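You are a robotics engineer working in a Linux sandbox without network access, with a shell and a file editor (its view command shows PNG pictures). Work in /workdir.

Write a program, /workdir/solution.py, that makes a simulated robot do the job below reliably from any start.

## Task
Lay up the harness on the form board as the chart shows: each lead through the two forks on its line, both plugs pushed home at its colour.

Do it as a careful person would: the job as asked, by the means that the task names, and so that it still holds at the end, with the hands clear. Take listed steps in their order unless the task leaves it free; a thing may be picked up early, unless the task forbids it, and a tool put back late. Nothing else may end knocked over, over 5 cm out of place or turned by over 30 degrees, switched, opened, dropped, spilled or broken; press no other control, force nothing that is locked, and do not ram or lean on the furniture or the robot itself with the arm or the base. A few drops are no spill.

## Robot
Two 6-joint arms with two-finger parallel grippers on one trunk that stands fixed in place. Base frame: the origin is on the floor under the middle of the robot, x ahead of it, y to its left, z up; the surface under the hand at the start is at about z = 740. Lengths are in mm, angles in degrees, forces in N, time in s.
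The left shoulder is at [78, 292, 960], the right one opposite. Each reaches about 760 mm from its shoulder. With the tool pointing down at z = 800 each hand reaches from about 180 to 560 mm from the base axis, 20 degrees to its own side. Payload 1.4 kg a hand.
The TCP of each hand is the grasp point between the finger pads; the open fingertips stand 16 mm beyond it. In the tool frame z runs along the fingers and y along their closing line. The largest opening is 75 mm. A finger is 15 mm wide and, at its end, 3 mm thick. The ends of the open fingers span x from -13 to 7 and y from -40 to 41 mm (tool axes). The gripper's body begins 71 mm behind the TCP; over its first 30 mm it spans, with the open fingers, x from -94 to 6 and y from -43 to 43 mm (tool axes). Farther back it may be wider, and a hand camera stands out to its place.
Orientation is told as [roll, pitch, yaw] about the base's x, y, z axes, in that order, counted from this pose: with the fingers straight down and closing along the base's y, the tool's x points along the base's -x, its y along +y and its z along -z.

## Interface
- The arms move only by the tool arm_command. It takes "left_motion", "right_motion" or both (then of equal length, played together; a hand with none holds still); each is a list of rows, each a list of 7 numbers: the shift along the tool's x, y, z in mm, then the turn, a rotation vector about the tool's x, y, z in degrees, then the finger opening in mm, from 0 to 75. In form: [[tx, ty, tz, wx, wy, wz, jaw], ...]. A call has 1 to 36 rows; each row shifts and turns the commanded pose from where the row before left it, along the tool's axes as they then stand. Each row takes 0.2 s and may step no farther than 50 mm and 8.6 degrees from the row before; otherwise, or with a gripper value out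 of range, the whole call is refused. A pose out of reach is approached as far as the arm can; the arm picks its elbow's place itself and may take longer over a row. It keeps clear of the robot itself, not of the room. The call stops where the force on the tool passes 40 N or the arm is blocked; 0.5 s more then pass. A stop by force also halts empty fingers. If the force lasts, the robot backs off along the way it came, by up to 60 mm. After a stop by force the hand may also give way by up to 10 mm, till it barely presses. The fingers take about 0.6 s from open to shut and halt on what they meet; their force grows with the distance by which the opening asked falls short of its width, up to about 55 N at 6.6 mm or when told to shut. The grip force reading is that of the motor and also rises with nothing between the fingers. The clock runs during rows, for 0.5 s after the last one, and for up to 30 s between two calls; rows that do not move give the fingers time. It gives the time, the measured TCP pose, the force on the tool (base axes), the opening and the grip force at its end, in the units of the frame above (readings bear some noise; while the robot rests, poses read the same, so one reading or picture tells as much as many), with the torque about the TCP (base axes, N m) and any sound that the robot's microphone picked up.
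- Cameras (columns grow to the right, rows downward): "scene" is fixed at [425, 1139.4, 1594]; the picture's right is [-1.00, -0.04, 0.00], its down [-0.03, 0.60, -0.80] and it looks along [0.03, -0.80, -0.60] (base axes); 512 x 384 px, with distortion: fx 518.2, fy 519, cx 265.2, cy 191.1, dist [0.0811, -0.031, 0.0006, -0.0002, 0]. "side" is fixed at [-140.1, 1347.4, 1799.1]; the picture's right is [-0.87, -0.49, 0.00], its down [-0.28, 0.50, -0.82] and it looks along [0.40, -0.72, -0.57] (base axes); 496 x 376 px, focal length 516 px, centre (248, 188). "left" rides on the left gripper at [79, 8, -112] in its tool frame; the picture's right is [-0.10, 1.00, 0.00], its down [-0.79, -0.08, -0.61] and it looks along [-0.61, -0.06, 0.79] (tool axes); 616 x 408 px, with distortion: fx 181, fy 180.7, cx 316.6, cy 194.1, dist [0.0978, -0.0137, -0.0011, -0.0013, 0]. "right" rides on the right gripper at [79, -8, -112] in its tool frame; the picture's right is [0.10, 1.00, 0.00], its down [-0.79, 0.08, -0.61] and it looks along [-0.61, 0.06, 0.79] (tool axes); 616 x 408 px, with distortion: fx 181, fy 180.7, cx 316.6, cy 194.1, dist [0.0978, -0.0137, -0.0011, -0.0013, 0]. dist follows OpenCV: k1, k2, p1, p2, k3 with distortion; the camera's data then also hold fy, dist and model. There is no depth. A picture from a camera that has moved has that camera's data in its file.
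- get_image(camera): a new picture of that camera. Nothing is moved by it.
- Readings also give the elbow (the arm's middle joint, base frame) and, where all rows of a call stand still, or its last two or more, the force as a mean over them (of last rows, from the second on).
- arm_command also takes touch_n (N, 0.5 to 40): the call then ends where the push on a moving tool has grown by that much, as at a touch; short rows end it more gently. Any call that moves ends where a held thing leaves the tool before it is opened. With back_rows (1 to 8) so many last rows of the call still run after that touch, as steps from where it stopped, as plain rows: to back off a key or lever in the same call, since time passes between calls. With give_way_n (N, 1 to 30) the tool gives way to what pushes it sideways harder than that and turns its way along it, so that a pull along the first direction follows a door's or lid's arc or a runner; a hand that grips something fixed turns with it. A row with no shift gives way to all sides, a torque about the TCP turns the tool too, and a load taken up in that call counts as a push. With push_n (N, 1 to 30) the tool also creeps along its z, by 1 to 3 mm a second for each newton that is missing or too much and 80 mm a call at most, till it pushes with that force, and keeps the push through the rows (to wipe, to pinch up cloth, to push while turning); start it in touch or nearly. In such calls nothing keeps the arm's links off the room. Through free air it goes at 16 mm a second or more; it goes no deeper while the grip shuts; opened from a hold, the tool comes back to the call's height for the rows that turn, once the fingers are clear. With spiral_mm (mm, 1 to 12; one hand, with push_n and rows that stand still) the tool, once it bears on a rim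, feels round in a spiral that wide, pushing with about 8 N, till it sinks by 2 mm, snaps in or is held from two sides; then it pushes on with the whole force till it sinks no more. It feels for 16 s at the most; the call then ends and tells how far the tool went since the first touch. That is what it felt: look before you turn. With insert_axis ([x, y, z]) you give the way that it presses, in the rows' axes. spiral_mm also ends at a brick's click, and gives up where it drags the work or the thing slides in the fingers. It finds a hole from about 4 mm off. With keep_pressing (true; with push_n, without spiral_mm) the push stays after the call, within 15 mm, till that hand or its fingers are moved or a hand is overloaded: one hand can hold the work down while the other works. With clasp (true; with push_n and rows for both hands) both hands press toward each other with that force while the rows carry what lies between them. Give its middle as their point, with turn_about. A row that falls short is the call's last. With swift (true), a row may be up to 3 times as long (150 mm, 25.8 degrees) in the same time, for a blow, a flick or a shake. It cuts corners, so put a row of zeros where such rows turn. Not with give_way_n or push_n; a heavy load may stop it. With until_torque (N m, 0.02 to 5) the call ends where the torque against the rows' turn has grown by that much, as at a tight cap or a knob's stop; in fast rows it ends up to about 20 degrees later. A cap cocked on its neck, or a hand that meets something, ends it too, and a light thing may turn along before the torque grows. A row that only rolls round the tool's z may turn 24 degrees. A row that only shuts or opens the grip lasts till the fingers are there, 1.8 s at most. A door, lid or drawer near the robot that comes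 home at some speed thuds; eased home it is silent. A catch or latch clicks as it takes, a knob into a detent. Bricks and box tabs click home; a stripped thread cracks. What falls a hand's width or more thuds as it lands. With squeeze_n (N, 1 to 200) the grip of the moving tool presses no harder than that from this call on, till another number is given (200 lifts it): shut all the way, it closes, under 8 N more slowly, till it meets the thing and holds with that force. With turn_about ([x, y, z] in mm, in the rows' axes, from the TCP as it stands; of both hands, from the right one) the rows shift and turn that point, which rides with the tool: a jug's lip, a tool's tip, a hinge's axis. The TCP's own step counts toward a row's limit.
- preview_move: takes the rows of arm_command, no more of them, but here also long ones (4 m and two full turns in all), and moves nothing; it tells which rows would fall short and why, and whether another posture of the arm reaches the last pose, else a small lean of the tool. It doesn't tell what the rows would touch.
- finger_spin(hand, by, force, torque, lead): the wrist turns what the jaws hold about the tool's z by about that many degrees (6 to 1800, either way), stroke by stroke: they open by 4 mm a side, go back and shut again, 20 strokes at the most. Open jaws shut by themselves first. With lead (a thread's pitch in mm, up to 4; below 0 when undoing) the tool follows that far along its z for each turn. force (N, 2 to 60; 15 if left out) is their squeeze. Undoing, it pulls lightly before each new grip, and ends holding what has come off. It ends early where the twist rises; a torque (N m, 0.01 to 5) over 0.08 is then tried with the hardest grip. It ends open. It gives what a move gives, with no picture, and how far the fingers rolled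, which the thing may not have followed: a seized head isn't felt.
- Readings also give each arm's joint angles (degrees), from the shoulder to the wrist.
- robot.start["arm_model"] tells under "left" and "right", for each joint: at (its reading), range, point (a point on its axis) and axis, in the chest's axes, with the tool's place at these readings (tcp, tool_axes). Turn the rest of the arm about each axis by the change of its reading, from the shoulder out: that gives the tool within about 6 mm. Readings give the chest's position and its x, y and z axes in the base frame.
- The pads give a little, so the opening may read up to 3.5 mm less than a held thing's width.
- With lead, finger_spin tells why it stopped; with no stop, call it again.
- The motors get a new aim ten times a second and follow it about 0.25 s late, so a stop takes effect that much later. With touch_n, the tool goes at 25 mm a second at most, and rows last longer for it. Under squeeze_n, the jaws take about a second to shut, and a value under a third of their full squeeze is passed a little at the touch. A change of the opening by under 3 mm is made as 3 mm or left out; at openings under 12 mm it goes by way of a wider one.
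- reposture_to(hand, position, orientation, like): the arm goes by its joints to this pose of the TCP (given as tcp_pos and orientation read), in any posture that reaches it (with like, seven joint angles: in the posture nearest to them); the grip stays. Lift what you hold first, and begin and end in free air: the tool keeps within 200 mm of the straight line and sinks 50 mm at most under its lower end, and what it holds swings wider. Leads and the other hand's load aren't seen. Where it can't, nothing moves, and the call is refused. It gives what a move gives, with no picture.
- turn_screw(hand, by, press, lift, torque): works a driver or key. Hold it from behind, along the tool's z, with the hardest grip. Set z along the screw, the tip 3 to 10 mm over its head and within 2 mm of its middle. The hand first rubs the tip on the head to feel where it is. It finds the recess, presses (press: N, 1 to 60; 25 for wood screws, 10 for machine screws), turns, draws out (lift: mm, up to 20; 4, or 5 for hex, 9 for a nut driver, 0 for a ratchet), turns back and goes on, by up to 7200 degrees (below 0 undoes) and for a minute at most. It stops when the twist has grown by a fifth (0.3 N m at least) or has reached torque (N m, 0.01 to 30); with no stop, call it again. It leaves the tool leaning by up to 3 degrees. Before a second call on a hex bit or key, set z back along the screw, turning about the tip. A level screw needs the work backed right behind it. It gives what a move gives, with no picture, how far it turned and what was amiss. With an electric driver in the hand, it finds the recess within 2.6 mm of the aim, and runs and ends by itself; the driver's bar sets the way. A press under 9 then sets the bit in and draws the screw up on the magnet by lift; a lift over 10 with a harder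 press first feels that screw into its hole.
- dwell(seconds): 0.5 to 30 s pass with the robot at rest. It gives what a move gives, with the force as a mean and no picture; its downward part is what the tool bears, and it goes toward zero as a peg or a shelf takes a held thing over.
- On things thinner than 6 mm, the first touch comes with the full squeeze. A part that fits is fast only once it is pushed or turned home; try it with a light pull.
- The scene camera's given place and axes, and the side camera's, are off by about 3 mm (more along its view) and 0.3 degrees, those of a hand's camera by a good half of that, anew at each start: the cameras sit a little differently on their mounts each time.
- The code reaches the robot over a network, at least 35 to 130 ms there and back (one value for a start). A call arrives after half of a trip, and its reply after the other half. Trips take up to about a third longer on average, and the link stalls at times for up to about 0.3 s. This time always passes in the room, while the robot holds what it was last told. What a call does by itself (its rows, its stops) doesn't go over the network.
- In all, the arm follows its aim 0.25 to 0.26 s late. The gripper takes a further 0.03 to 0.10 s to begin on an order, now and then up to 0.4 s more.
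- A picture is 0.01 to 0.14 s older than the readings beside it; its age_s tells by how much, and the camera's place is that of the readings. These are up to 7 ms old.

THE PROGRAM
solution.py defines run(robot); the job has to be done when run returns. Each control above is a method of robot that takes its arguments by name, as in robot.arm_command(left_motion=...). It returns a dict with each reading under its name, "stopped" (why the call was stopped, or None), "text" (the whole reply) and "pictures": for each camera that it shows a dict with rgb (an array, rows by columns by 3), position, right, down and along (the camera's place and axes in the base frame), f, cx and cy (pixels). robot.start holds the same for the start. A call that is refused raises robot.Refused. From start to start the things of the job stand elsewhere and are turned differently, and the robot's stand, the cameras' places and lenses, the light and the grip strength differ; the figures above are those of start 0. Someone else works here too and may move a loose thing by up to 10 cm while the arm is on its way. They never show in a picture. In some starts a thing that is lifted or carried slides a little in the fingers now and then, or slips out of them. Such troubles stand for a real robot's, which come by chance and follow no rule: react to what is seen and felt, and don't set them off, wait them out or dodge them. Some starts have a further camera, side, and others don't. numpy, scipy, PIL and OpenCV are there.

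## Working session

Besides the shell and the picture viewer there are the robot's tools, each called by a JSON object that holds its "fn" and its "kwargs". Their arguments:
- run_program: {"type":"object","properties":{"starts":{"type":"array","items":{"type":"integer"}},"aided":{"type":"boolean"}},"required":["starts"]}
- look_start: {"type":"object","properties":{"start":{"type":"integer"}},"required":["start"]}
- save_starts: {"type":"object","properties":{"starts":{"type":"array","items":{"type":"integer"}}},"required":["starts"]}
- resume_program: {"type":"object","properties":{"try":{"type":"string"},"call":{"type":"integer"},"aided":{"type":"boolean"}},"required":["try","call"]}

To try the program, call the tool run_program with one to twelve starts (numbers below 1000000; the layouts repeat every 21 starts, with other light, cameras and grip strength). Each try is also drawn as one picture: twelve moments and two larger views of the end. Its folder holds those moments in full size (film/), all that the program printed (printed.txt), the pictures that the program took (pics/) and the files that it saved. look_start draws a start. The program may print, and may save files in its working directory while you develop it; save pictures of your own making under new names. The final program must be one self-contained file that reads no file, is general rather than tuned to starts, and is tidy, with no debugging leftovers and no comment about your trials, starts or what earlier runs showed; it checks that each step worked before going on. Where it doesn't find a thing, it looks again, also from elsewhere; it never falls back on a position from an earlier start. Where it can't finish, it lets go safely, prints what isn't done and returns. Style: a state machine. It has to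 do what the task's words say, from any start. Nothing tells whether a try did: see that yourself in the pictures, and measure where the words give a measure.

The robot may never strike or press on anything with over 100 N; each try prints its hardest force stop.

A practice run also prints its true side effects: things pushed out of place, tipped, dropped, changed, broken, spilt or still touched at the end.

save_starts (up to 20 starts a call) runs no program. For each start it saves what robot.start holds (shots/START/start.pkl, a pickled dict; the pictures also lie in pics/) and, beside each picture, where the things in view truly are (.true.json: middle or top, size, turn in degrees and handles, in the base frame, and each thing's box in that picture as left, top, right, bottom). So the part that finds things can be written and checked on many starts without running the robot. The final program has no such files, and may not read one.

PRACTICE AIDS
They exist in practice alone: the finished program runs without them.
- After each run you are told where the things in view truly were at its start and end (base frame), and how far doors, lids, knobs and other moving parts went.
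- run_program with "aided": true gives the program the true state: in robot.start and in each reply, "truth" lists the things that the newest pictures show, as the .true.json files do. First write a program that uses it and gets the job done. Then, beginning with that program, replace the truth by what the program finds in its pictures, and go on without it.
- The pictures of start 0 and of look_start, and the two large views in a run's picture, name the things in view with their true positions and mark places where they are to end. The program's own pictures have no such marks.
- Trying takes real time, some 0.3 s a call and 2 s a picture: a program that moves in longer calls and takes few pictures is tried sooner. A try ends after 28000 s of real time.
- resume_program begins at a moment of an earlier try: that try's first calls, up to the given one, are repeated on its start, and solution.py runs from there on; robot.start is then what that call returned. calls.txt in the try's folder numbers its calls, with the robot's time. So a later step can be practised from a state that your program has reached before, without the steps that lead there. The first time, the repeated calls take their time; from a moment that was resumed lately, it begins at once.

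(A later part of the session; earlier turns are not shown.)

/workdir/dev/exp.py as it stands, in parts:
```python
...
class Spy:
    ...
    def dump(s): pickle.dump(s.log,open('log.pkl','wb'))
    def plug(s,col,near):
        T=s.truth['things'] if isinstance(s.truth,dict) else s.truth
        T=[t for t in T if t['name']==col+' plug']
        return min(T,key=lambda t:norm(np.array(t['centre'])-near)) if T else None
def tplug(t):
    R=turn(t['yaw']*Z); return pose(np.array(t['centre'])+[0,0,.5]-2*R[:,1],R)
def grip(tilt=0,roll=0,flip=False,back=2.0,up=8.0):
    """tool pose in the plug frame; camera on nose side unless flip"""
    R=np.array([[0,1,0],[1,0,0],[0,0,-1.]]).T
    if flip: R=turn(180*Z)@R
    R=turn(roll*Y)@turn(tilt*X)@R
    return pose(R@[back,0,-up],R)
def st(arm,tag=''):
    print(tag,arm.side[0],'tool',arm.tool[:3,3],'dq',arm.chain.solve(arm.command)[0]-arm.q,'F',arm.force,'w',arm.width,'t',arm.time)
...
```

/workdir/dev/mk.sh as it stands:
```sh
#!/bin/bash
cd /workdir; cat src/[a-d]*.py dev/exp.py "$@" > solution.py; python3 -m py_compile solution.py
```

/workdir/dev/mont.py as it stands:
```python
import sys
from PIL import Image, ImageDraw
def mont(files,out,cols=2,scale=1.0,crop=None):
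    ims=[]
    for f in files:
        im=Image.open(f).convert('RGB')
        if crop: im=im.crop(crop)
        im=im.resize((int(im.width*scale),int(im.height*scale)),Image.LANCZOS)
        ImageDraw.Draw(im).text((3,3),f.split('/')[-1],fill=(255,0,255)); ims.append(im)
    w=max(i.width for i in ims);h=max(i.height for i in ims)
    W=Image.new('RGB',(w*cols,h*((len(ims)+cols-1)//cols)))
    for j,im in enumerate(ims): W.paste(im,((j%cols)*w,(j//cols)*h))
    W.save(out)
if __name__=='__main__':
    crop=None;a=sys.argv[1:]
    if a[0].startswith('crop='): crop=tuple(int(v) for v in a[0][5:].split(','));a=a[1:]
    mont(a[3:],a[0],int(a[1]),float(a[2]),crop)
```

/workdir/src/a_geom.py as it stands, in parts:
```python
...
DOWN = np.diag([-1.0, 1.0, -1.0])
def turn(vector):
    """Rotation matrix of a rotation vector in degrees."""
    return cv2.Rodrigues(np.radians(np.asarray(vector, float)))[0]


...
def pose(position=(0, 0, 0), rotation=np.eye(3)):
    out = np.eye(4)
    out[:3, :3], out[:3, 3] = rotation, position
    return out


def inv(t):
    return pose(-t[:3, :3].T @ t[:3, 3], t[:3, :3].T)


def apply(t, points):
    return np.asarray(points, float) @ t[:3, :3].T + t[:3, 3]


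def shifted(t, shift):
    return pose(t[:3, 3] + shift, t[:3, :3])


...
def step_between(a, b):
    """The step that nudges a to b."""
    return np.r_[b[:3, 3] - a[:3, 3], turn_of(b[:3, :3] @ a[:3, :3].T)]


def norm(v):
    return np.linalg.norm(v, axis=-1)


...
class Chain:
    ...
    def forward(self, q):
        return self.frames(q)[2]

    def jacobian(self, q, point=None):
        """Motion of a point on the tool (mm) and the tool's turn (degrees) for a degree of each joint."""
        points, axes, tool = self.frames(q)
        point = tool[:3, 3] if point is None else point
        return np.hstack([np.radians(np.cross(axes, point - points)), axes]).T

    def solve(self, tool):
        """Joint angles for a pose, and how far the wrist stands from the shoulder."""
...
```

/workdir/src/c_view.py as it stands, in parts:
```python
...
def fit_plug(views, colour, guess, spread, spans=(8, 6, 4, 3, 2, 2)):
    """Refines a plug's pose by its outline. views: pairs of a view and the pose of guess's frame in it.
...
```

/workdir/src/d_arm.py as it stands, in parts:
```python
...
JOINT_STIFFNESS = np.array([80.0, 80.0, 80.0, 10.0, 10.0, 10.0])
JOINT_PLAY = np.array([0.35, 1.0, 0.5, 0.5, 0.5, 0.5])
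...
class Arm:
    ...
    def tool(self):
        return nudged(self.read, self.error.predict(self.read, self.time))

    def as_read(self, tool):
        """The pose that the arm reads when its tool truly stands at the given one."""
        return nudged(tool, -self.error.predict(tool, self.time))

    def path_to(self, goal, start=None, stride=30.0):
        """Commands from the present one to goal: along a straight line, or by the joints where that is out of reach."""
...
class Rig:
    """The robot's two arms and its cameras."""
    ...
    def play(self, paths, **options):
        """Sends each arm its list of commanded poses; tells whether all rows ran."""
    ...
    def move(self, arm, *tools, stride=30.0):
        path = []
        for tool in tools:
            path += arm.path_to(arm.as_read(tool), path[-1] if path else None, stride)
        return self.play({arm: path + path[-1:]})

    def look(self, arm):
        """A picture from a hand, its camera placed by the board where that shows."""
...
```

View /workdir/tmp/m.png

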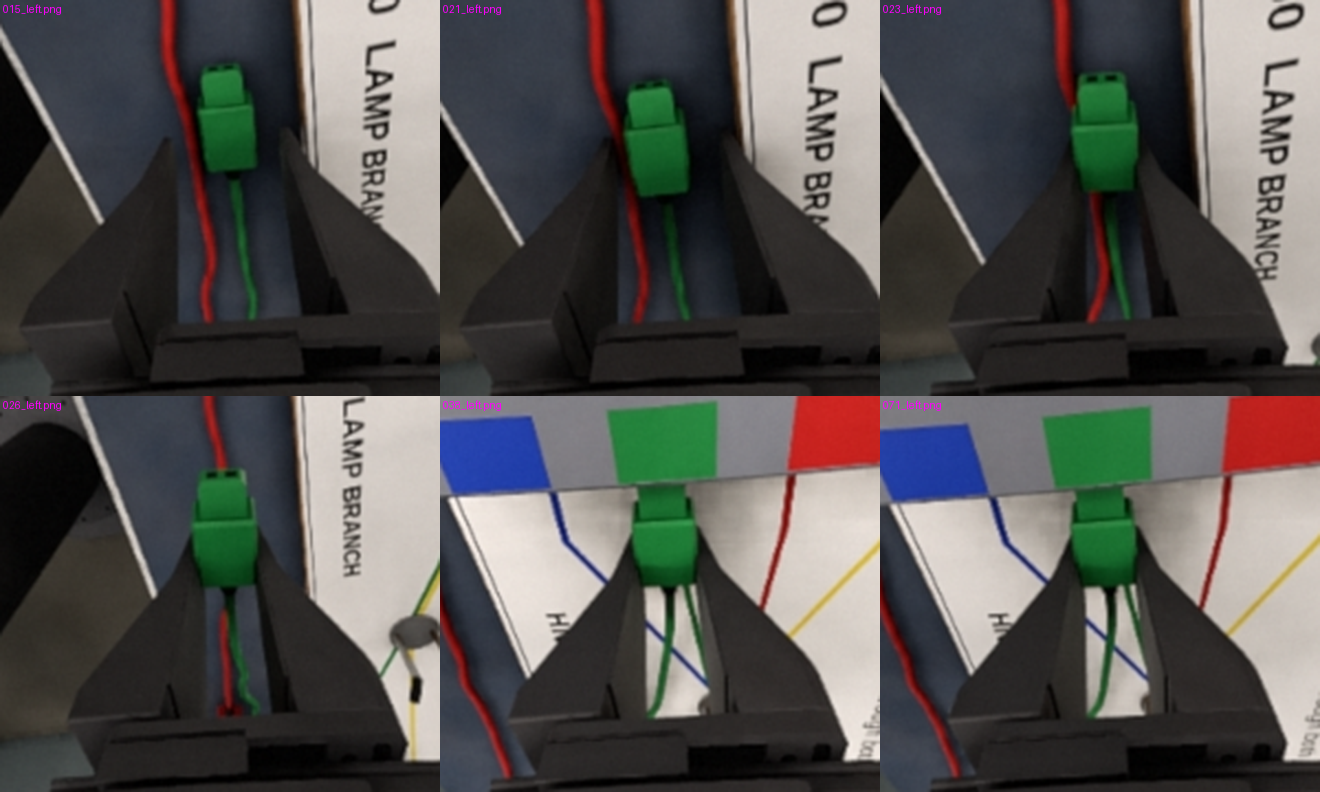

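```bash
cd /workdir && python3 - <<'E'
import json,glob,numpy as np
for i in range(20):
    T={}
    for f in glob.glob(f'shots/{i}/pics/*.true.json'):
        d=json.load(open(f)); 
        for t in (d['things'] if isinstance(d,dict) else d):
            if 'centre' in t or 'top' in t: T[(t['name'],tuple(t.get('centre',t.get('top'))))]=t
    s=f'{i:2d} '
    for c in ('red','green','blue','yellow'):
        P=sorted([(k[1][1],k[1][0],t['yaw']) for k,t in T.items() if k[0]==c+' plug'])
        s+=c[0]+': '+' '.join(f'({p[1]:.0f},{p[0]:4.0f},{p[2]:4.0f})' for p in P)+' '
    print(s)
E
cat > dev/e4.py <<'E'
def creep(rig,arm,goal,point=np.zeros(3),tol=0.3,n=12,verbose=True):
    if not hasattr(arm,'hi'): arm.hi=0.6*JOINT_PLAY.copy(); arm.lo=-arm.hi
    g=arm.as_read(goal)
    qc=arm.chain.solve(arm.command)[0]
    for k in range(n):
        q=arm.chain.solve(arm.read)[0]
        e=np.r_[apply(g,point)-apply(arm.read,point),step_between(arm.read,g)[3:]]
        if verbose: print('  ',k,e,'u',qc-q)
        if norm(e[:3])<tol and norm(e[3:])<1: break
        J=arm.chain.jacobian(q,apply(arm.read,point))
        W=np.array([1,1,1,.3,.3,.3])
        dq=np.linalg.solve((J*W[:,None]).T@(J*W[:,None])+np.diag([.02,.5,.02,.02,.02,.02]),(J*W[:,None]).T@(W*e))
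        small=np.abs(dq)*norm((J*W[:,None]).T)<0.1
        dq[small]=0
        u=qc-q
        un=np.where(dq>0,np.maximum(u,arm.hi),np.where(dq<0,np.minimum(u,arm.lo),u))
        qn=q+0.8*dq+un
        rig.play({arm:[arm.chain.forward(qc+(qn-qc)*a) for a in (.5,1,1)]}); qc=qn
        q2=arm.chain.solve(arm.read)[0]; mv=q2-q; u2=qc-q2
        up=(dq>0)&(mv>0.08); dn=(dq<0)&(mv<-0.08)
        arm.hi=np.where(up,u2,arm.hi); arm.lo=np.where(dn,u2,arm.lo)
        if verbose>1: print('       dq',dq,'mv',mv)
def run(robot):
    robot=Spy(robot); rig=Rig(robot); rig.board=pose([530,50,752])
    try:
        a=rig.left; G=grip(flip=True)
        for p in ([508,290,830],[508,295,825],[400,160,810],[403,160,806],[560,300,840]):
            g=pose(p)@G
            rig.move(a,g); print(p); creep(rig,a,g,verbose=2 if p[1]==290 else 1)
    finally: robot.dump()
E
dev/mk.sh dev/e4.py
```

```text
 0 r: (350, -61, 172) (416, 424,  -8) g: (361,-309, 176) (396, 160,  -4) b: (648,-358, 170) (744, 248,  -9) y: (715,-224, 167) (698, 355, -10) 
 1 r: (354, -36, 179) (366, 454,  -1) g: (402,-422,-178) (384,  48,   2) b: (658,-381, 180) (661, 233,   0) y: (713,-108, 173) (784, 482,  -7) 
 2 r: (353, -67, 175) (395, 421,  -5) g: (404,-365,-179) (398, 106,   1) b: (749,-307,-172) (671, 300,   9) y: (699, -71,-179) (688, 521,   1) 
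 3 r: (360,-148, 178) (380, 342,  -2) g: (392,-521,-179) (385, -50,   1) b: (688,-460, 177) (768, 145,  -6) y: (765,-273,-146) (666, 299,   7) 
 4 r: (349, -59, 178) (367, 431,  -2) g: (404,-485,-179) (397, -15,   1) b: (730,-423,-178) (743, 185,   8) y: (763,-282, 171) (684, 299,   8) 
 5 r: (364,-140, 178) (384, 350,  -2) g: (356,-516, 176) (390, -47,  -4) b: (699,-444, 176) (738, 168,   0) y: (740,-194, 156) (721, 381,  -4) 
 6 r: (359,-131,-179) (351, 359,   1) g: (380,-431, 178) (395,  39,  -2) b: (678,-354, 175) (729, 258,  -5) y: (749,-160,-179) (740, 434,   1) 
 7 r: (352,  60, 173) (414, 546,  -7) g: (362,-405, 176) (392,  64,  -4) b: (769,-333,-175) (714, 277,   3) y: (696, -94,-165) (769, 482,   0) 
 8 r: (370,-166,-178) (354, 324,   2) g: (394,-373,-179) (389,  98,   1) b: (649,-502, 178) (668, 112,  -2) y: (696,-279, 171) (793, 308,  -9) 
 9 r: (352, -20, 177) (378, 469,  -3) g: (357,-325, 176) (390, 145,  -4) b: (632,-432, 177) (667, 182,  -3) y: (716,-182,-178) (698, 412,   2) 
10 r: (373, -57,-178) (352, 432,   2) g: (422,-407,-176) (386,  62,   4) b: (729,-352,-179) (721, 263,   1) y: (689,-142, 178) (708, 452,  -2) 
11 r: (353, -62, 173) (415, 425,  -7) g: (423,-448,-175) (383,  21,   5) b: (729,-361, 175) (773, 244,  12) y: (688,-180,-178) (667, 414,   2) 
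12 r: (355,   2, 177) (381, 492,  -3) g: (359,-384, 176) (391,  86,  -4) b: (631,-444, 176) (676, 169,  -4) y: (746,-132,-175) (699, 460,   5) 
13 r: (365, -35, 176) (402, 454,  -4) g: (411,-415,-178) (398,  55,   2) b: (732,-355, 178) (758, 259,  -2) y: (724,-106,-170) (618, 479,  10) 
14 r: (362, -70, 177) (388, 419,  -3) g: (389,-473,-180) (386,  -3,   0) b: (652,-397, 179) (666, 218,  -1) y: (768,-250, 166) (788, 338,  -2) 
15 r: (353,-108, 175) (399, 380,  -5) g: (428,-511,-176) (397, -41,   4) b: (632,-574, 176) (677,  39,  -4) y: (725,-276,-179) (714, 318,   1) 
16 r: (355,-138, 176) (399, 350,  -5) g: (404,-433,-177) (387,  37,   0) b: (677,-342, 175) (728, 271,  -5) y: (734,-155, 178) (757, 439,  -2) 
17 r: (349, -78, 179) (357, 412,  -1) g: (396,-362,-179) (386, 109,   1) b: (719,-343, 173) (795, 267,  -7) y: (714, -95,-178) (696, 499,   2) 
18 r: (349,-255, 177) (378, 234,  -3) g: (427,-512,-175) (388, -43,   5) b: (630,-614, 175) (651,  -1,   4) y: (705,-186,-173) (633, 404,   7) 
19 r: (356,  -7, 179) (361, 483,  -1) g: (392,-383,-179) (384,  88,   1) b: (705,-431,-176) (649, 181,   7) y: (686,-249,-179) (669, 344,   2) 
```

{"fn": "run_program", "kwargs": {"starts": [0]}}

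```text
start 0: the program ran to its end; ended at 76 s after 59 calls; force stops 0; side effects: none; picture: runs/006_start0/film.png
truly, at the start (base frame, mm): red lead middle [383.0, 181.0, 743.0]; red plug middle [416.0, 424.0, 747.0], turned -8.0 degrees; red plug middle [350.0, -61.0, 747.0], turned 172.0 degrees; blue lead middle [689.0, -54.0, 743.0]; blue plug middle [744.0, 248.0, 747.0], turned -9.0 degrees; blue plug middle [648.0, -358.0, 747.0], turned 170.0 degrees; yellow lead middle [694.0, 65.0, 743.0]; yellow plug middle [698.0, 355.0, 747.0], turned -10.0 degrees; yellow plug middle [715.0, -224.0, 747.0], turned 167.0 degrees; green lead middle [379.0, -75.0, 743.0]; green plug middle [396.0, 160.0, 747.0], turned -4.0 degrees; green plug middle [361.0, -309.0, 747.0], turned 176.0 degrees
truly, at the end (base frame, mm): red lead middle [383.0, 181.0, 743.0]; red plug middle [416.0, 424.0, 747.0], turned -8.0 degrees; red plug middle [350.0, -61.0, 747.0], turned 172.0 degrees; blue lead middle [689.0, -54.0, 743.0]; blue plug middle [744.0, 248.0, 747.0], turned -9.0 degrees; blue plug middle [648.0, -358.0, 747.0], turned 170.0 degrees; yellow lead middle [694.0, 65.0, 743.0]; yellow plug middle [698.0, 355.0, 747.0], turned -10.0 degrees; yellow plug middle [715.0, -224.0, 747.0], turned 167.0 degrees; green lead middle [379.0, -75.0, 743.0]; green plug middle [396.0, 160.0, 747.0], turned -4.0 degrees; green plug middle [361.0, -309.0, 747.0], turned 176.0 degrees; lay-up chart middle [885.0, 141.0, 830.0], turned -98.0 degrees
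 4 [-1.4  0.9 -1.5 -0.  -0.2  0.1] u [ 0.04  0.71 -0.04  0.03  0.28  0.18]
   5 [-1.6  0.8 -1.2  0.  -0.1 -0.1] u [-0.01 -0.58  0.17  0.01  0.29 -0.01]
   6 [-0.4  0.7 -0.5 -0.1 -0.2  0.1] u [-0.1  -0.6   0.25 -0.04  0.25 -0.17]
   7 [ 0.2 -0.5  0.4 -0.1 -0.3 -0. ] u [-0.01 -0.63  0.16 -0.    0.28 -0.1 ]
   8 [ 0.   0.5 -0.4 -0.1 -0.2 -0. ] u [-0.02 -0.59 -0.86 -0.1  -0.18 -0.26]
   9 [ 0.4  0.5  0.  -0.  -0.2  0. ] u [-0.06 -0.56  0.09 -0.07 -0.09 -0.23]
   10 [ 0.4 -0.9  0.7 -0.1 -0.3 -0.1] u [ 0.06 -0.68  0.07 -0.14  0.25 -0.15]
   11 [-0.8  0.2 -0.1  0.   0.   0. ] u [ 0.04 -0.68 -0.82  0.01 -0.14 -0.16]
[403, 160, 806]
   0 [ 1.2 -0.4 -3.2  0.1  0.3 -0.1] u [ 0.01  0.86 -0.51 -0.03  0.01 -0.09]
   1 [ 0.5  0.  -0.2  0.1  0.5 -0.2] u [ 0.04  0.75  0.05 -0.13  0.34  0.12]
   2 [-0.2  0.   1.3  0.1  0.6 -0.3] u [ 0.04  0.62 -0.99  0.25  0.31  0.04]
   3 [-1.5  0.7  0.3  0.1  0.4 -0.3] u [-0.    0.33 -0.56  0.29 -0.11 -0.38]
   4 [-2.   0.3 -1.5  0.1  0.4 -0. ] u [ 0.05 -0.5  -0.29  0.23 -0.11 -0.22]
   5 [-1.9  0.5  0.1  0.1  0.3  0.1] u [ 0.06  0.39  0.29  0.02 -0.08 -0.14]
   6 [ 0.8  0.4  0.1 -0.1 -0.1  0.1] u [-0.08 -0.39  0.11  0.19 -0.17 -0.28]
   7 [ 0.  -0.4 -0.3  0.   0.   0. ] u [ 0.02 -0.34 -0.29 -0.   -0.13 -0.2 ]
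   8 [ 0.3 -0.1  1.2  0.   0.1  0.1] u [ 0.02  0.33 -0.13  0.36 -0.16 -0.17]
   9 [ 2.3  0.1  1.1 -0.  -0.3  0.1] u [-0.07 -0.36 -0.56  0.28 -0.09 -0.23]
   10 [ 1.7 -0.7  1.1 -0.1 -0.3 -0. ] u [-0.03 -0.43 -0.67  0.16  0.24 -0.23]
   11 [-0.5 -0.3 -0.7 -0.1  0.   0. ] u [ 0.05 -0.41 -0.43 -0.05  0.16 -0.23]
[560, 300, 840]
   0 [ 0.3 -1.1 -4.3 -0.3  0.6 -0.1] u [ 0.05  1.25 -1.35  0.73 -0.25 -0.05]
   1 [ 4.1 -0.7  6.2 -0.3 -0.4 -0. ] u [ 0.07  1.08 -1.39  0.58 -0.46  0.01]
   2 [ 0.4 -0.9 -0.4 -0.2  0.5  0. ] u [ 0.11 -0.34 -1.1   0.4  -0.55  0.06]
   3 [-0.3  0.  -0.7 -0.1  0.6  0. ] u [ 0.09  1.03 -0.87  0.28 -0.55  0.16]
   4 [-0.2 -0.1 -0.5 -0.1  0.6  0. ] u [-0.03  1.11 -0.93  0.36 -0.58  0.17]
   5 [-1.  -0.1 -0.4 -0.2  0.8  0. ] u [-0.07  1.19 -0.98  0.6  -0.7   0.14]
   6 [ 0.   0.9  0.3  0.3  0.4 -0.1] u [-0.05  0.93 -0.6   0.31 -0.32  0.08]
   7 [-1.1  0.4 -0.3  0.   0.6  0. ] u [-0.1   0.84 -0.83  0.35  0.17  0.14]
   8 [-0.1 -0.1  2.8 -0.   0.3 -0.2] u [-0.08  0.76 -1.35  0.86  0.18 -0.  ]
   9 [ 1.5 -0.4  0.2  0.   0.  -0.1] u [-0.04 -0.25 -1.43  0.55  0.15 -0.19]
   10 [-1.1  0.5  0.7 -0.1  0.6 -0.1] u [-0.06  0.8  -1.64  1.06  0.1  -0.33]
   11 [ 0.8  0.2 -0.8  0.1  0.1 -0.1] u [-0.02  0.69 -1.24  0.46 -0.2  -0.23]
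```

```bash
cd /workdir && head -28 runs/006_start0/printed.txt | cut -c1-150; python3 - <<'E'
import pickle
L=pickle.load(open('/workdir/runs/006_start0/log.pkl','rb'))
print(L[3][2]['text'])
E
```

```text
[508, 290, 830]
   0 [ 3.5  0.1 -5.7  0.1 -0.2  0.7] u [ 0.04  0.87 -0.21 -0.87  0.08  0.74]
       dq [ 0.06  0.28  0.8  -1.86  0.14  0.77] mv [ 0.21  0.41  0.85 -2.28  0.23  1.01]
   1 [-1.3  0.8  1.2 -0.2  0.8 -0.1] u [ 0.05  0.69  0.09 -0.07  0.18  0.35]
       dq [-0.16  0.   -0.28  0.66 -0.12 -0.17] mv [-0.27 -0.04  0.12  0.44 -0.27 -0.27]
   2 [ 1.2 -0.4  1.2  0.1  0.3 -0.1] u [-0.06  0.73 -0.65  0.39 -0.13 -0.16]
       dq [ 0.1   0.04 -0.37  0.18  0.09  0.  ] mv [ 0.1   0.05 -0.28  0.32  0.11  0.1 ]
   3 [ 1.1  0.1  0.5 -0.   0.2 -0.1] u [ 0.02  0.71 -0.67  0.21  0.14 -0.27]
       dq [ 0.    0.05 -0.22  0.    0.    0.  ] mv [ 0.08  0.05 -0.07 -0.18 -0.01 -0.02]
   4 [0.1 0.7 0.6 0.  0.4 0. ] u [-0.06  0.7  -0.77  0.4   0.16 -0.25]
       dq [-0.08  0.03 -0.2   0.22  0.    0.  ] mv [-0.12 -0.04  0.1  -0.06 -0.   -0.02]
   5 [ 0.3 -0.2  0.7 -0.   0.4 -0.1] u [-0.01  0.77 -1.04  0.63  0.16 -0.23]
       dq [ 0.04  0.04 -0.24  0.21  0.    0.  ] mv [-0.01 -0.01 -0.01  0.02 -0.   -0.01]
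   6 [ 0.3 -0.3  0.6 -0.   0.4 -0.1] u [ 0.06  0.8  -1.21  0.78  0.16 -0.22]
       dq [ 0.05  0.04 -0.22  0.19  0.    0.  ] mv [ 0.09  0.05 -0.4   0.65  0.02 -0.01]
   7 [ 1.   0.4 -0.7  0.   0.1  0. ] u [ 0.01  0.78 -0.99  0.29  0.14 -0.21]
       dq [-0.03  0.08  0.02 -0.3   0.    0.  ] mv [-0.09 -0.05  0.36 -0.4  -0.01  0.01]
   8 [ 1.1 -0.3  0.4 -0.   0.2 -0.1] u [ 0.06  0.9  -0.25  0.09  0.14 -0.21]
       dq [ 0.06  0.06 -0.2  -0.03  0.    0.  ] mv [ 0.1   0.22 -0.32  0.1   0.    0.1 ]
   9 [ 0.2  0.4  0.7 -0.   0.2 -0.1] u [ 0.01  0.72 -0.83 -0.03  0.14 -0.31]
       dq [-0.04  0.   -0.19  0.17  0.    0.  ] mv [-0.05  0.05 -0.11  0.06 -0.   -0.05]
   10 [ 0.   0.   0.6 -0.   0.2 -0.1] u [ 0.02  0.68 -0.87  0.37  0.14 -0.26]
       dq [ 0.    0.   -0.15  0.18  0.    0.  ] mv [ 0.04 -0.01  0.01 -0.    0.    0.04]
   11 [ 0.   0.3  0.6 -0.   0.2 -0.1] u [-0.01  0.68 -1.    0.52  0.14 -0.3 ]
       dq [-0.03  0.   -0.15  0.18  0.    0.  ] mv [0. 0. 0. 0. 0. 0.]
[508, 295, 825]
   0 [-1.6  2.6 -4.  -0.   0.7 -0.1] u [-0.33  0.66 -0.23  0.27  0.05 -0.43]
   1 [ 0.2 -1.   0.2 -0.   0.6 -0.3] u [-0.09  0.85 -0.71  0.55  0.25 -0.34]
time: 7.2
left_tcp_pos: [506.9, 287.9, 837.5]
left_orientation: [-0.2, 0.0, 90.1]
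left_contact_force: [-2.2, -0.3, -0.2]
left_torque: [-0.01, -0.01, 0.0]
left_gripper_width: 75.0
left_grip_force: 0.0
left_joint angles: [-4.1, 44.5, 0.0, 75.5, 59.8, 90.0, 86.0]
left_elbow: [265.0, 315.0, 1148.0]
right_tcp_pos: [316.4, -109.5, 982.5]
right_orientation: [-0.2, -0.4, 0.2]
right_contact_force: [-0.5, 0.3, 0.2]
right_torque: [0.02, 0.05, -0.01]
right_gripper_width: 75.0
right_grip_force: 0.1
right_joint angles: [32.6, 18.3, 0.0, 82.6, 78.9, 90.4, 32.4]
right_elbow: [147.1, -244.0, 1211.0]
left joints allow a turn about the tool's z of: [210.0, -30.0]
chest position: [-0.1, 0.1, 960.0]
chest axes: [[1.0, 0.0, 0.0], [0.0, 1.0, 0.0], [0.0, 0.0, 1.0]]
```

```bash
cd /workdir && cat > dev/common.py <<'E'
def creep(rig,arm,goal,point=np.zeros(3),tol=0.8,n=6,verbose=False):
    g=arm.as_read(goal)
    qc=arm.chain.solve(arm.command)[0]
    for k in range(n+1):
        q=arm.chain.solve(arm.read)[0]
        e=np.r_[apply(g,point)-apply(arm.read,point),step_between(arm.read,g)[3:]]
        if verbose: print('  ',k,e,'u',qc-q)
        if (norm(e[:3])<tol and norm(e[3:])<1) or k==n: break
        J=arm.chain.jacobian(q,apply(arm.read,point))
        W=np.array([1,1,1,.5,.5,.5])
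        dq=np.linalg.solve((J*W[:,None]).T@(J*W[:,None])+np.diag([.02,.5,.02,.02,.02,.02]),(J*W[:,None]).T@(W*e))
        qn=qc+0.9*dq
        rig.play({arm:[arm.chain.forward(qc+(qn-qc)*a) for a in (.5,1,1)]}); qc=qn
    return k,e
def glide(rig,arm,goal,stride=6):
    """relative move keeping the present command offset"""
    q=arm.chain.solve(arm.read)[0]; qc=arm.chain.solve(arm.command)[0]; qg=arm.chain.solve(arm.as_read(goal))[0]
    return rig.play({arm:arm.path_to(arm.chain.forward(qg+qc-q),stride=stride)+[arm.chain.forward(qg+qc-q)]})
def pick(robot,rig,a,col,near,G,opening=36,squeeze=200):
    P=tplug(robot.plug(col,near))
    rig.move(a,shifted(P@G,[0,0,100])); v=rig.look(a)
    a.jaw=opening
    rig.move(a,shifted(P@G,[0,0,30])); v=rig.look(a)
    p,C,s=fit_plug([(v,np.eye(4))],col,P,[4,4,.3,.5,.5,6]); print('plug',v.counts,step_between(P,p),round(s,2))
    creep(rig,a,shifted(p@G,[0,0,20]),tol=1.5,n=2)
    glide(rig,a,shifted(p@G,[0,0,2])); print(creep(rig,a,p@G,tol=1,n=4))
    v=rig.look(a)
    p,C,s=fit_plug([(v,np.eye(4))],col,p,[4,4,.3,.5,.5,6]); print('before',v.counts,step_between(p@G,v.tool),round(s,2))
    a.jaw=0; rig.play({a:[a.command]*7},squeeze_n=squeeze); st(a,'shut')
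    return p
def inhand(robot,rig,a,col,H,tag,spread=(3,3,3,4,8,4)):
    v=rig.look(a); p,C,s=fit_plug([(v,np.eye(4))],col,v.tool@H,spread); t=robot.plug(col,p[:3,3])
    print(tag,v.counts,'fit-pred',step_between(v.tool@H,p),round(s,2),'fit c',apply(p,[0,2,0]),t and (t['centre'],t['yaw'],t['tilt'],t['foot_top_z']),'w',a.width)
    return v,inv(v.tool)@p
E
cat > dev/e5.py <<'E'
def run(robot):
    robot=Spy(robot); rig=Rig(robot); rig.board=pose([530,50,752])
    try:
        a=rig.left; col='red'; near=np.array([416,424,747.])
        rig.look(a)
        for roll,sq,up in ((0,200,11),(-12,200,12),(-12,15,12),(-25,200,14),(-25,15,14)):
            print('--- roll',roll,'squeeze',sq)
            G=grip(flip=True,roll=roll,up=up,back=-1)
            p=pick(robot,rig,a,col,near,G,squeeze=sq)
            v,H=inhand(robot,rig,a,col,inv(a.tool)@p,'shut'); H0=inv(v.tool)@p
            low=a.tool
            rig.move(a,shifted(low,[0,0,40]),stride=15); inhand(robot,rig,a,col,H0,'up')
            rig.play({a:[a.command]*25}); inhand(robot,rig,a,col,H0,'5s')
            glide(rig,a,shifted(low,[0,0,2]))
            a.jaw=36; rig.play({a:[a.command]*4}); rig.move(a,shifted(low,[0,0,60])); rig.look(a)
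    finally: robot.dump()
E
dev/mk.sh dev/common.py dev/e5.py
```

```text
(no output)
```

{"fn": "run_program", "kwargs": {"starts": [0], "aided": true}}

```text
start 0: the program ran to its end; ended at 142 s after 111 calls; force stops 0; side effects: none; picture: runs/007_start0/film.png
truly, at the start (base frame, mm): red lead middle [383.0, 181.0, 743.0]; red plug middle [416.0, 424.0, 747.0], turned -8.0 degrees; red plug middle [350.0, -61.0, 747.0], turned 172.0 degrees; blue lead middle [689.0, -54.0, 743.0]; blue plug middle [744.0, 248.0, 747.0], turned -9.0 degrees; blue plug middle [648.0, -358.0, 747.0], turned 170.0 degrees; yellow lead middle [694.0, 65.0, 743.0]; yellow plug middle [698.0, 355.0, 747.0], turned -10.0 degrees; yellow plug middle [715.0, -224.0, 747.0], turned 167.0 degrees; green lead middle [379.0, -75.0, 743.0]; green plug middle [396.0, 160.0, 747.0], turned -4.0 degrees; green plug middle [361.0, -309.0, 747.0], turned 176.0 degrees
truly, at the end (base frame, mm): red lead middle [395.0, 208.0, 746.0]; red plug middle [449.0, 447.0, 749.0], turned -12.0 degrees; red plug middle [355.0, -33.0, 747.0], turned 173.0 degrees; blue lead middle [689.0, -54.0, 743.0]; blue plug middle [744.0, 248.0, 747.0], turned -9.0 degrees; blue plug middle [648.0, -358.0, 747.0], turned 170.0 degrees; yellow lead middle [694.0, 65.0, 743.0]; yellow plug middle [698.0, 355.0, 747.0], turned -10.0 degrees; yellow plug middle [715.0, -224.0, 747.0], turned 167.0 degrees; green lead middle [379.0, -75.0, 743.0]; green plug middle [396.0, 160.0, 747.0], turned -4.0 degrees; green plug middle [361.0, -309.0, 747.0], turned 176.0 degrees
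8.0, 89, [769.0, 788.0]) w 19.3
5s (134, 134) fit-pred [ 0.42  1.7  -1.13 -1.71 -6.86  0.58] 0.86 fit c [418.29 428.34 776.76] ([418.0, 427.0, 779.0], -9.0, 89, [770.0, 788.0]) w 19.2
--- roll -12 squeeze 15
plug (120, 120) [-0.12  0.75 -0.02 -0.17  0.25  0.02] 0.96
(4, array([ 1.91,  1.28, -2.15,  0.15, -0.52, -0.08]))
before (73, 73) [-2.04 -1.23  2.46 -0.07  0.16  0.91] 0.96
shut l tool [422.59 432.31 760.46] dq [ 0.2   1.97  0.29 -4.82  0.47  0.39] F [-3.3  0.8  7.7] w 21.1 t 72.2
shut (65, 65) fit-pred [-1.47  1.44 -2.23  1.14 -4.16 -0.38] 0.78 fit c [423.64 434.82 745.27] ([423.0, 433.0, 748.0], -9.0, 90, [740.0, 756.0]) w 21.1
up (116, 116) fit-pred [-2.12  1.45 -1.99 -1.97 -6.7   0.8 ] 0.8 fit c [418.7  431.89 776.46] ([419.0, 430.0, 778.0], -8.0, 90, [769.0, 787.0]) w 19.6
5s (116, 116) fit-pred [-2.01  1.64 -2.34 -1.78 -6.36  0.81] 0.84 fit c [419.16 432.33 776.95] ([419.0, 431.0, 779.0], -8.0, 90, [770.0, 788.0]) w 19.6
--- roll -25 squeeze 200
plug (107, 107) [-0.46  0.63 -0.04 -0.28  0.16 -2.09] 0.87
(4, array([ 1.3 ,  2.02, -4.24,  0.71, -0.07, -0.19]))
before (115, 115) [-2.08 -1.94  5.5  -0.55 -0.15  1.22] 0.88
shut l tool [425.83 439.01 763.72] dq [ 0.73  3.12  0.32 -5.29  3.14  0.27] F [-6.7 -0.8 10.9] w 22.1 t 99.6
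shut (106, 106) fit-pred [ 2.62  0.27  0.37 -1.22  0.   -1.09] 0.74 fit c [431.23 439.32 747.22] ([431.0, 438.0, 747.0], -9.0, 90, [740.0, 755.0]) w 22.1
up (121, 121) fit-pred [  4.64   1.41  -4.76  -2.76 -12.62   0.23] 0.72 fit c [427.22 437.07 773.43] ([426.0, 435.0, 776.0], -9.0, 90, [766.0, 786.0]) w 19.3
5s (120, 120) fit-pred [  4.8    1.51  -4.93  -2.69 -12.41   0.34] 0.74 fit c [427.8  437.57 773.81] ([427.0, 435.0, 776.0], -9.0, 90, [766.0, 786.0]) w 19.3
--- roll -25 squeeze 15
plug (97, 97) [-0.35  1.23 -0.13 -0.23  0.09  0.32] 0.73
(4, array([ 0.64,  0.47, -3.07,  0.24, -0.01, -0.21]))
before (98, 98) [-1.36 -0.89  3.71  0.21 -0.11 -1.69] 0.58
shut l tool [436.92 444.62 763.19] dq [ 0.51  2.46  0.27 -2.    1.28  0.07] F [-2.2 -0.2  5.2] w 22.3 t 128.8
shut (89, 92) fit-pred [ 3.54  0.3  -1.48 -2.07 -5.95 -3.54] 0.84 fit c [442.52 444.48 747.58] ([442.0, 443.0, 749.0], -10.0, 89, [740.0, 758.0]) w 22.3
up (108, 110) fit-pred [  4.68   1.04  -3.89  -3.27 -11.87  -3.51] 0.74 fit c [436.88 440.86 774.48] ([436.0, 439.0, 777.0], -11.0, 88, [767.0, 787.0]) w 21.1
5s (108, 110) fit-pred [  4.62   1.    -3.81  -3.29 -12.1   -3.43] 0.76 fit c [437.42 441.2  775.18] ([436.0, 439.0, 778.0], -11.0, 88, [767.0, 788.0]) w 21.1
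```

```bash
cd /workdir && head -17 runs/007_start0/printed.txt | cut -c1-190; ls runs/007_start0/pics | grep png | tr '\n' ' '; F=($(ls runs/007_start0/pics/*_left.png)); python3 dev/mont.py crop=236,120,396,280 tmp/m.png 4 2 ${F[4]} ${F[6]} ${F[11]} ${F[13]} ${F[25]} ${F[27]} ${F[32]} ${F[34]}
```

```text
--- roll 0 squeeze 200
plug (95, 98) [-0.87  0.67  0.1  -0.02 -0.1   0.19] 0.88
(4, array([-3.16, -1.5 , -0.02, -0.32,  0.7 ,  0.21]))
before (51, 51) [ 2.85  2.19 -0.64  0.3  -0.62  0.5 ] 0.82
shut l tool [418.05 426.11 758.06] dq [ 0.07  0.66 -0.37 -0.21  0.    0.25] F [0.1 0.5 2.3] w 19.1 t 16.9
shut (51, 51) fit-pred [ 1.43  0.46  0.   -1.38 -1.05 -0.38] 0.76 fit c [415.91 424.95 747.56] ([417.0, 424.0, 748.0], -8.0, 90, [740.0, 755.0]) w 19.1
up (88, 90) fit-pred [ 1.29  1.11 -0.94 -1.93  0.64  0.09] 0.85 fit c [411.29 423.34 779.21] ([412.0, 422.0, 780.0], -8.0, 89, [772.0, 788.0]) w 19.1
5s (88, 90) fit-pred [ 1.24  0.92 -0.49 -2.57 -0.22  0.07] 0.8 fit c [411.72 423.58 780.05] ([412.0, 422.0, 781.0], -8.0, 89, [773.0, 788.0]) w 19.1
--- roll -12 squeeze 200
plug (122, 122) [-0.65  0.67  0.07 -0.01  0.5  -1.09] 1.0
(4, array([ 3.47,  2.25, -1.74,  0.55, -0.71,  0.27]))
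before (78, 78) [-4.78 -1.72  2.35 -0.16  0.86  0.63] 0.78
shut l tool [422.41 429.52 761.58] dq [ 0.31  2.05  0.   -4.55  0.37  0.27] F [-3.8  0.5 10. ] w 20.2 t 44.0
shut (79, 79) fit-pred [ 0.57  0.97 -1.6   1.   -5.13 -0.06] 0.71 fit c [423.74 431.16 745.97] ([424.0, 430.0, 748.0], -8.0, 90, [740.0, 756.0]) w 20.2
up (134, 134) fit-pred [ 0.46  1.62 -0.97 -1.99 -7.01  0.56] 0.9 fit c [417.81 428.03 776.35] ([418.0, 426.0, 778.0], -8.0, 89, [769.0, 788.0]) w 19.3
5s (134, 134) fit-pred [ 0.42  1.7  -1.13 -1.71 -6.86  0.58] 0.86 fit c [418.29 428.34 776.76] ([418.0, 427.0, 779.0], -9.0, 89, [770.0, 788.0]) w 19.2
--- roll -12 squeeze 15
000_left.png 000_right.png 000_scene.png 000_side.png 001_left.png 003_left.png 006_left.png 015_left.png 018_left.png 020_left.png 023_left.png 028_left.png 030_left.png 032_left.png 042_left.png 044_left.png 047_left.png 050_left.png 055_left.png 057_left.png 059_left.png 069_left.png 071_left.png 074_left.png 077_left.png 082_left.png 084_left.png 086_left.png 096_left.png 098_left.png 101_left.png 104_left.png 108_left.png 111_left.png 113_left.png 122_left.png 125_left.png 127_left.png 130_left.png 134_left.png 
```

View /workdir/tmp/m.png

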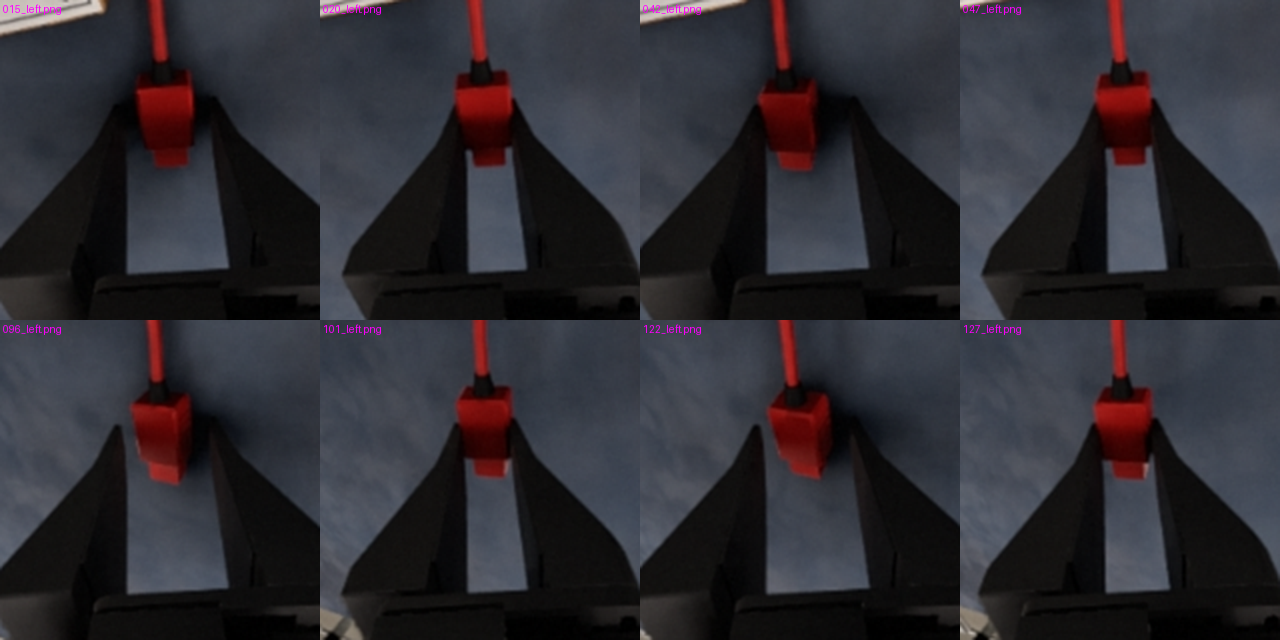

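```bash
cd /workdir && cat >> dev/common.py <<'E'
def ff(a,nose,F,q=None):
    J=a.chain.jacobian(a.q if q is None else q,apply(a.read,nose))
    return np.degrees((J[:3].T@F)/np.radians(1)/1000/JOINT_STIFFNESS)
def jmove(rig,a,qc,n=3,hold=1,**kw):
    q0=a.chain.solve(a.command)[0]
    n=max(n,int(np.abs(qc-q0).max()/3)+1)
    return rig.play({a:[a.chain.forward(q0+(qc-q0)*min(1,(i+1)/n)) for i in range(n+hold)]},**kw)
E
cat > dev/e6.py <<'E'
def run(robot):
    robot=Spy(robot); rig=Rig(robot); rig.board=pose([530,50,752])
    try:
        a=rig.left; b=rig.right; col='red'; near=np.array([416,424,747.])
        rig.move(b,pose([340,-60,880],turn(25*Z)@DOWN))
        rig.move(a,pose([440,130,890])@grip(flip=True,up=0,back=0)); a.jaw=20; rig.play({a:[a.command]*4})
        rig.look(a); rig.look(b); pickle.dump((a.tool,b.tool),open('tools.pkl','wb'))
        rig.move(b,pose([330,-200,950],DOWN))
        G=grip(flip=True,up=10.5,back=-1)
        p=pick(robot,rig,a,col,near,G)
        H0=inv(a.tool)@p
        rig.move(a,shifted(a.tool,[0,0,70]),stride=15); v,H=inhand(robot,rig,a,col,H0,'up',(2,2,2,1,1,1))
        S=rig.board@pose([22,269.8-14,20])
        def at(d,dx=0,dz=0): return shifted(S,[dx,-12-d,dz])@inv(H)
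        rig.move(a,shifted(at(25),[0,0,50])); rig.move(a,at(15),stride=15); v,H=inhand(robot,rig,a,col,H,'front',(2,2,2,1,1,1))
        nose=apply(H,[0,26,0]); print('H',H)
        print('CALL',robot.n)
        for dx,dz in ((0,4),(0,2.5),(0,1),(0,-.5),(0,-2),(0,-3.5),(1.5,0),(-1.5,0),(3,0),(-3,0)):
            creep(rig,a,at(3,dx,dz),nose,tol=.5,n=6); v=rig.look(a); r0=apply(v.tool,nose)-apply(S,[0,14,0])
            q0=a.chain.solve(a.command)[0]; dq=np.linalg.solve(a.chain.jacobian(a.q,apply(a.read,nose)),[0,1,0,0,0,0])
            jmove(rig,a,q0+4*dq,3); r1=apply(a.tool,nose)-apply(S,[0,14,0])
            jmove(rig,a,q0+8*dq+ff(a,nose,3*Y),4,2); v=rig.look(a); r2=apply(v.tool,nose)-apply(S,[0,14,0])
            print(dx,dz,r0,r1,r2,a.force,step_between(at(0),v.tool)[3:])
            jmove(rig,a,q0-4*dq,4)
    finally: robot.dump()
E
dev/mk.sh dev/common.py dev/e6.py
```

```text
(no output)
```

{"fn": "run_program", "kwargs": {"starts": [0], "aided": true}}

```text
start 0: the program ran to its end; ended at 154 s after 131 calls; force stops 0; side effects: fm red a is still touched; picture: runs/008_start0/film.png
truly, at the start (base frame, mm): red lead middle [383.0, 181.0, 743.0]; red plug middle [416.0, 424.0, 747.0], turned -8.0 degrees; red plug middle [350.0, -61.0, 747.0], turned 172.0 degrees; blue lead middle [689.0, -54.0, 743.0]; blue plug middle [744.0, 248.0, 747.0], turned -9.0 degrees; blue plug middle [648.0, -358.0, 747.0], turned 170.0 degrees; yellow lead middle [694.0, 65.0, 743.0]; yellow plug middle [698.0, 355.0, 747.0], turned -10.0 degrees; yellow plug middle [715.0, -224.0, 747.0], turned 167.0 degrees; green lead middle [379.0, -75.0, 743.0]; green plug middle [396.0, 160.0, 747.0], turned -4.0 degrees; green plug middle [361.0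, -309.0, 747.0], turned 176.0 degrees
truly, at the end (base frame, mm): red lead middle [414.0, 129.0, 751.0]; red plug middle [553.0, 291.0, 772.0], turned 0.0 degrees; red plug middle [347.0, -78.0, 747.0], turned -177.0 degrees; blue lead middle [689.0, -54.0, 743.0]; blue plug middle [744.0, 248.0, 747.0], turned -9.0 degrees; blue plug middle [648.0, -358.0, 747.0], turned 170.0 degrees; yellow lead middle [694.0, 65.0, 743.0]; yellow plug middle [698.0, 355.0, 747.0], turned -10.0 degrees; yellow plug middle [715.0, -224.0, 747.0], turned 167.0 degrees; green lead middle [378.0, -76.0, 743.0]; green plug middle [412.0, 156.0, 748.0], turned -18.0 degrees; green plug middle [361.0, -310.0, 747.0], turned 176.0 degrees; lay-up chart middle [885.0, 141.0, 830.0], turned -98.0 degrees
plug (93, 95) [-0.96  0.58  0.12 -0.05 -0.08  0.27] 0.98
(1, array([ 0.81,  0.15,  0.35, -0.08, -0.22, -0.07]))
before (49, 49) [-0.82 -0.1  -0.5   0.23  0.42  1.42] 0.71
shut l tool [413.15 422.98 757.62] dq [-0.03  0.66 -0.36 -0.63  0.18  0.06] F [-1.4 -0.2  1.1] w 19.1 t 22.2
up (113, 118) fit-pred [-2.78  1.44 -2.33 -0.02  0.23  0.64] 0.84 fit c [407.21 424.13 806.28] ([407.0, 422.0, 809.0], -8.0, 90, [801.0, 817.0]) w 19.1
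front (118, 126) fit-pred [-0.16 -1.06  2.45  0.44 -0.4   0.23] 0.73 fit c [554.93 278.03 781.27] ([555.0, 277.0, 782.0], 1.0, 90, [774.0, 790.0]) w 19.1
H [[ 0.01 -1.    0.01  0.22]
 [-1.   -0.01  0.01  1.9 ]
 [-0.01 -0.01 -1.    9.92]
 [ 0.    0.    0.    1.  ]]
CALL 21
0 4 [-0.39 -2.24  4.11] [ 0.95 -0.74  5.03] [0.31 1.48 4.82] [-1.5 -3.5 -0.8] [ 0.04 -0.3  -0.39]
0 2.5 [-0.17 -0.28  2.23] [0.27 0.47 2.57] [-0.23 -0.    2.24] [-0.5 -3.   1.2] [ 0.06 -0.3  -0.49]
0 1 [-0.14 -0.36  1.95] [0.03 0.48 2.18] [-0.13 -0.29  1.89] [-0.7 -4.7  2.7] [ 0.06 -0.37 -0.46]
0 -0.5 [ 0.27 -0.93  1.28] [ 0.51 -0.55  1.43] [ 0.24 -0.84  1.26] [-0.9 -4.3  5.7] [ 0.11 -0.65 -0.19]
0 -2 [ 0.55 -1.43  0.57] [ 0.64 -1.14  0.48] [ 0.48 -1.54  0.49] [-1.8 -4.8  8.6] [-0.02 -0.78 -0.13]
0 -3.5 [ 0.95 -2.31 -0.4 ] [ 0.98 -2.24 -0.57] [ 0.86 -2.41 -0.5 ] [-1.8 -5.9 14.6] [ 0.01 -0.72 -0.17]
1.5 0 [ 0.8  -2.62 -0.57] [ 0.72 -2.24 -0.71] [ 0.69 -2.48 -0.58] [-1.4 -6.6 11.5] [ 0.01  0.03 -0.81]
-1.5 0 [ 0.84 -2.79 -0.75] [ 0.66 -2.25 -0.41] [ 0.76 -2.84 -0.74] [ 1.2 -5.5 11.1] [-0.52 -0.21 -0.56]
3 0 [ 0.72 -2.87 -0.69] [ 1.17 -2.75 -0.61] [ 0.63 -2.7  -0.71] [-2.3 -8.3  8.3] [ 0.07  0.35 -0.6 ]
-3 0 [ 0.95 -2.9  -0.95] [ 0.71 -2.42 -1.02] [ 0.99 -3.   -0.94] [ 2.9 -8.3  7.9] [-0.38 -0.76 -0.19]
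```

```bash
cd /workdir && ls runs/008_start0/pics | grep png | tr '\n' ' '; F=($(ls runs/008_start0/pics/*_left.png)); R=($(ls runs/008_start0/pics/*_right.png)); python3 dev/mont.py crop=236,120,396,280 tmp/m.png 4 2 ${F[6]} ${F[7]} ${F[8]} ${F[-1]};  python3 dev/mont.py tmp/m2.png 1 2 ${R[1]}
```

```text
000_left.png 000_right.png 000_scene.png 000_side.png 005_left.png 006_right.png 010_left.png 012_left.png 018_left.png 022_left.png 025_left.png 034_left.png 037_left.png 047_left.png 050_left.png 060_left.png 063_left.png 073_left.png 076_left.png 086_left.png 089_left.png 099_left.png 102_left.png 112_left.png 115_left.png 125_left.png 128_left.png 137_left.png 141_left.png 150_left.png 153_left.png 
```

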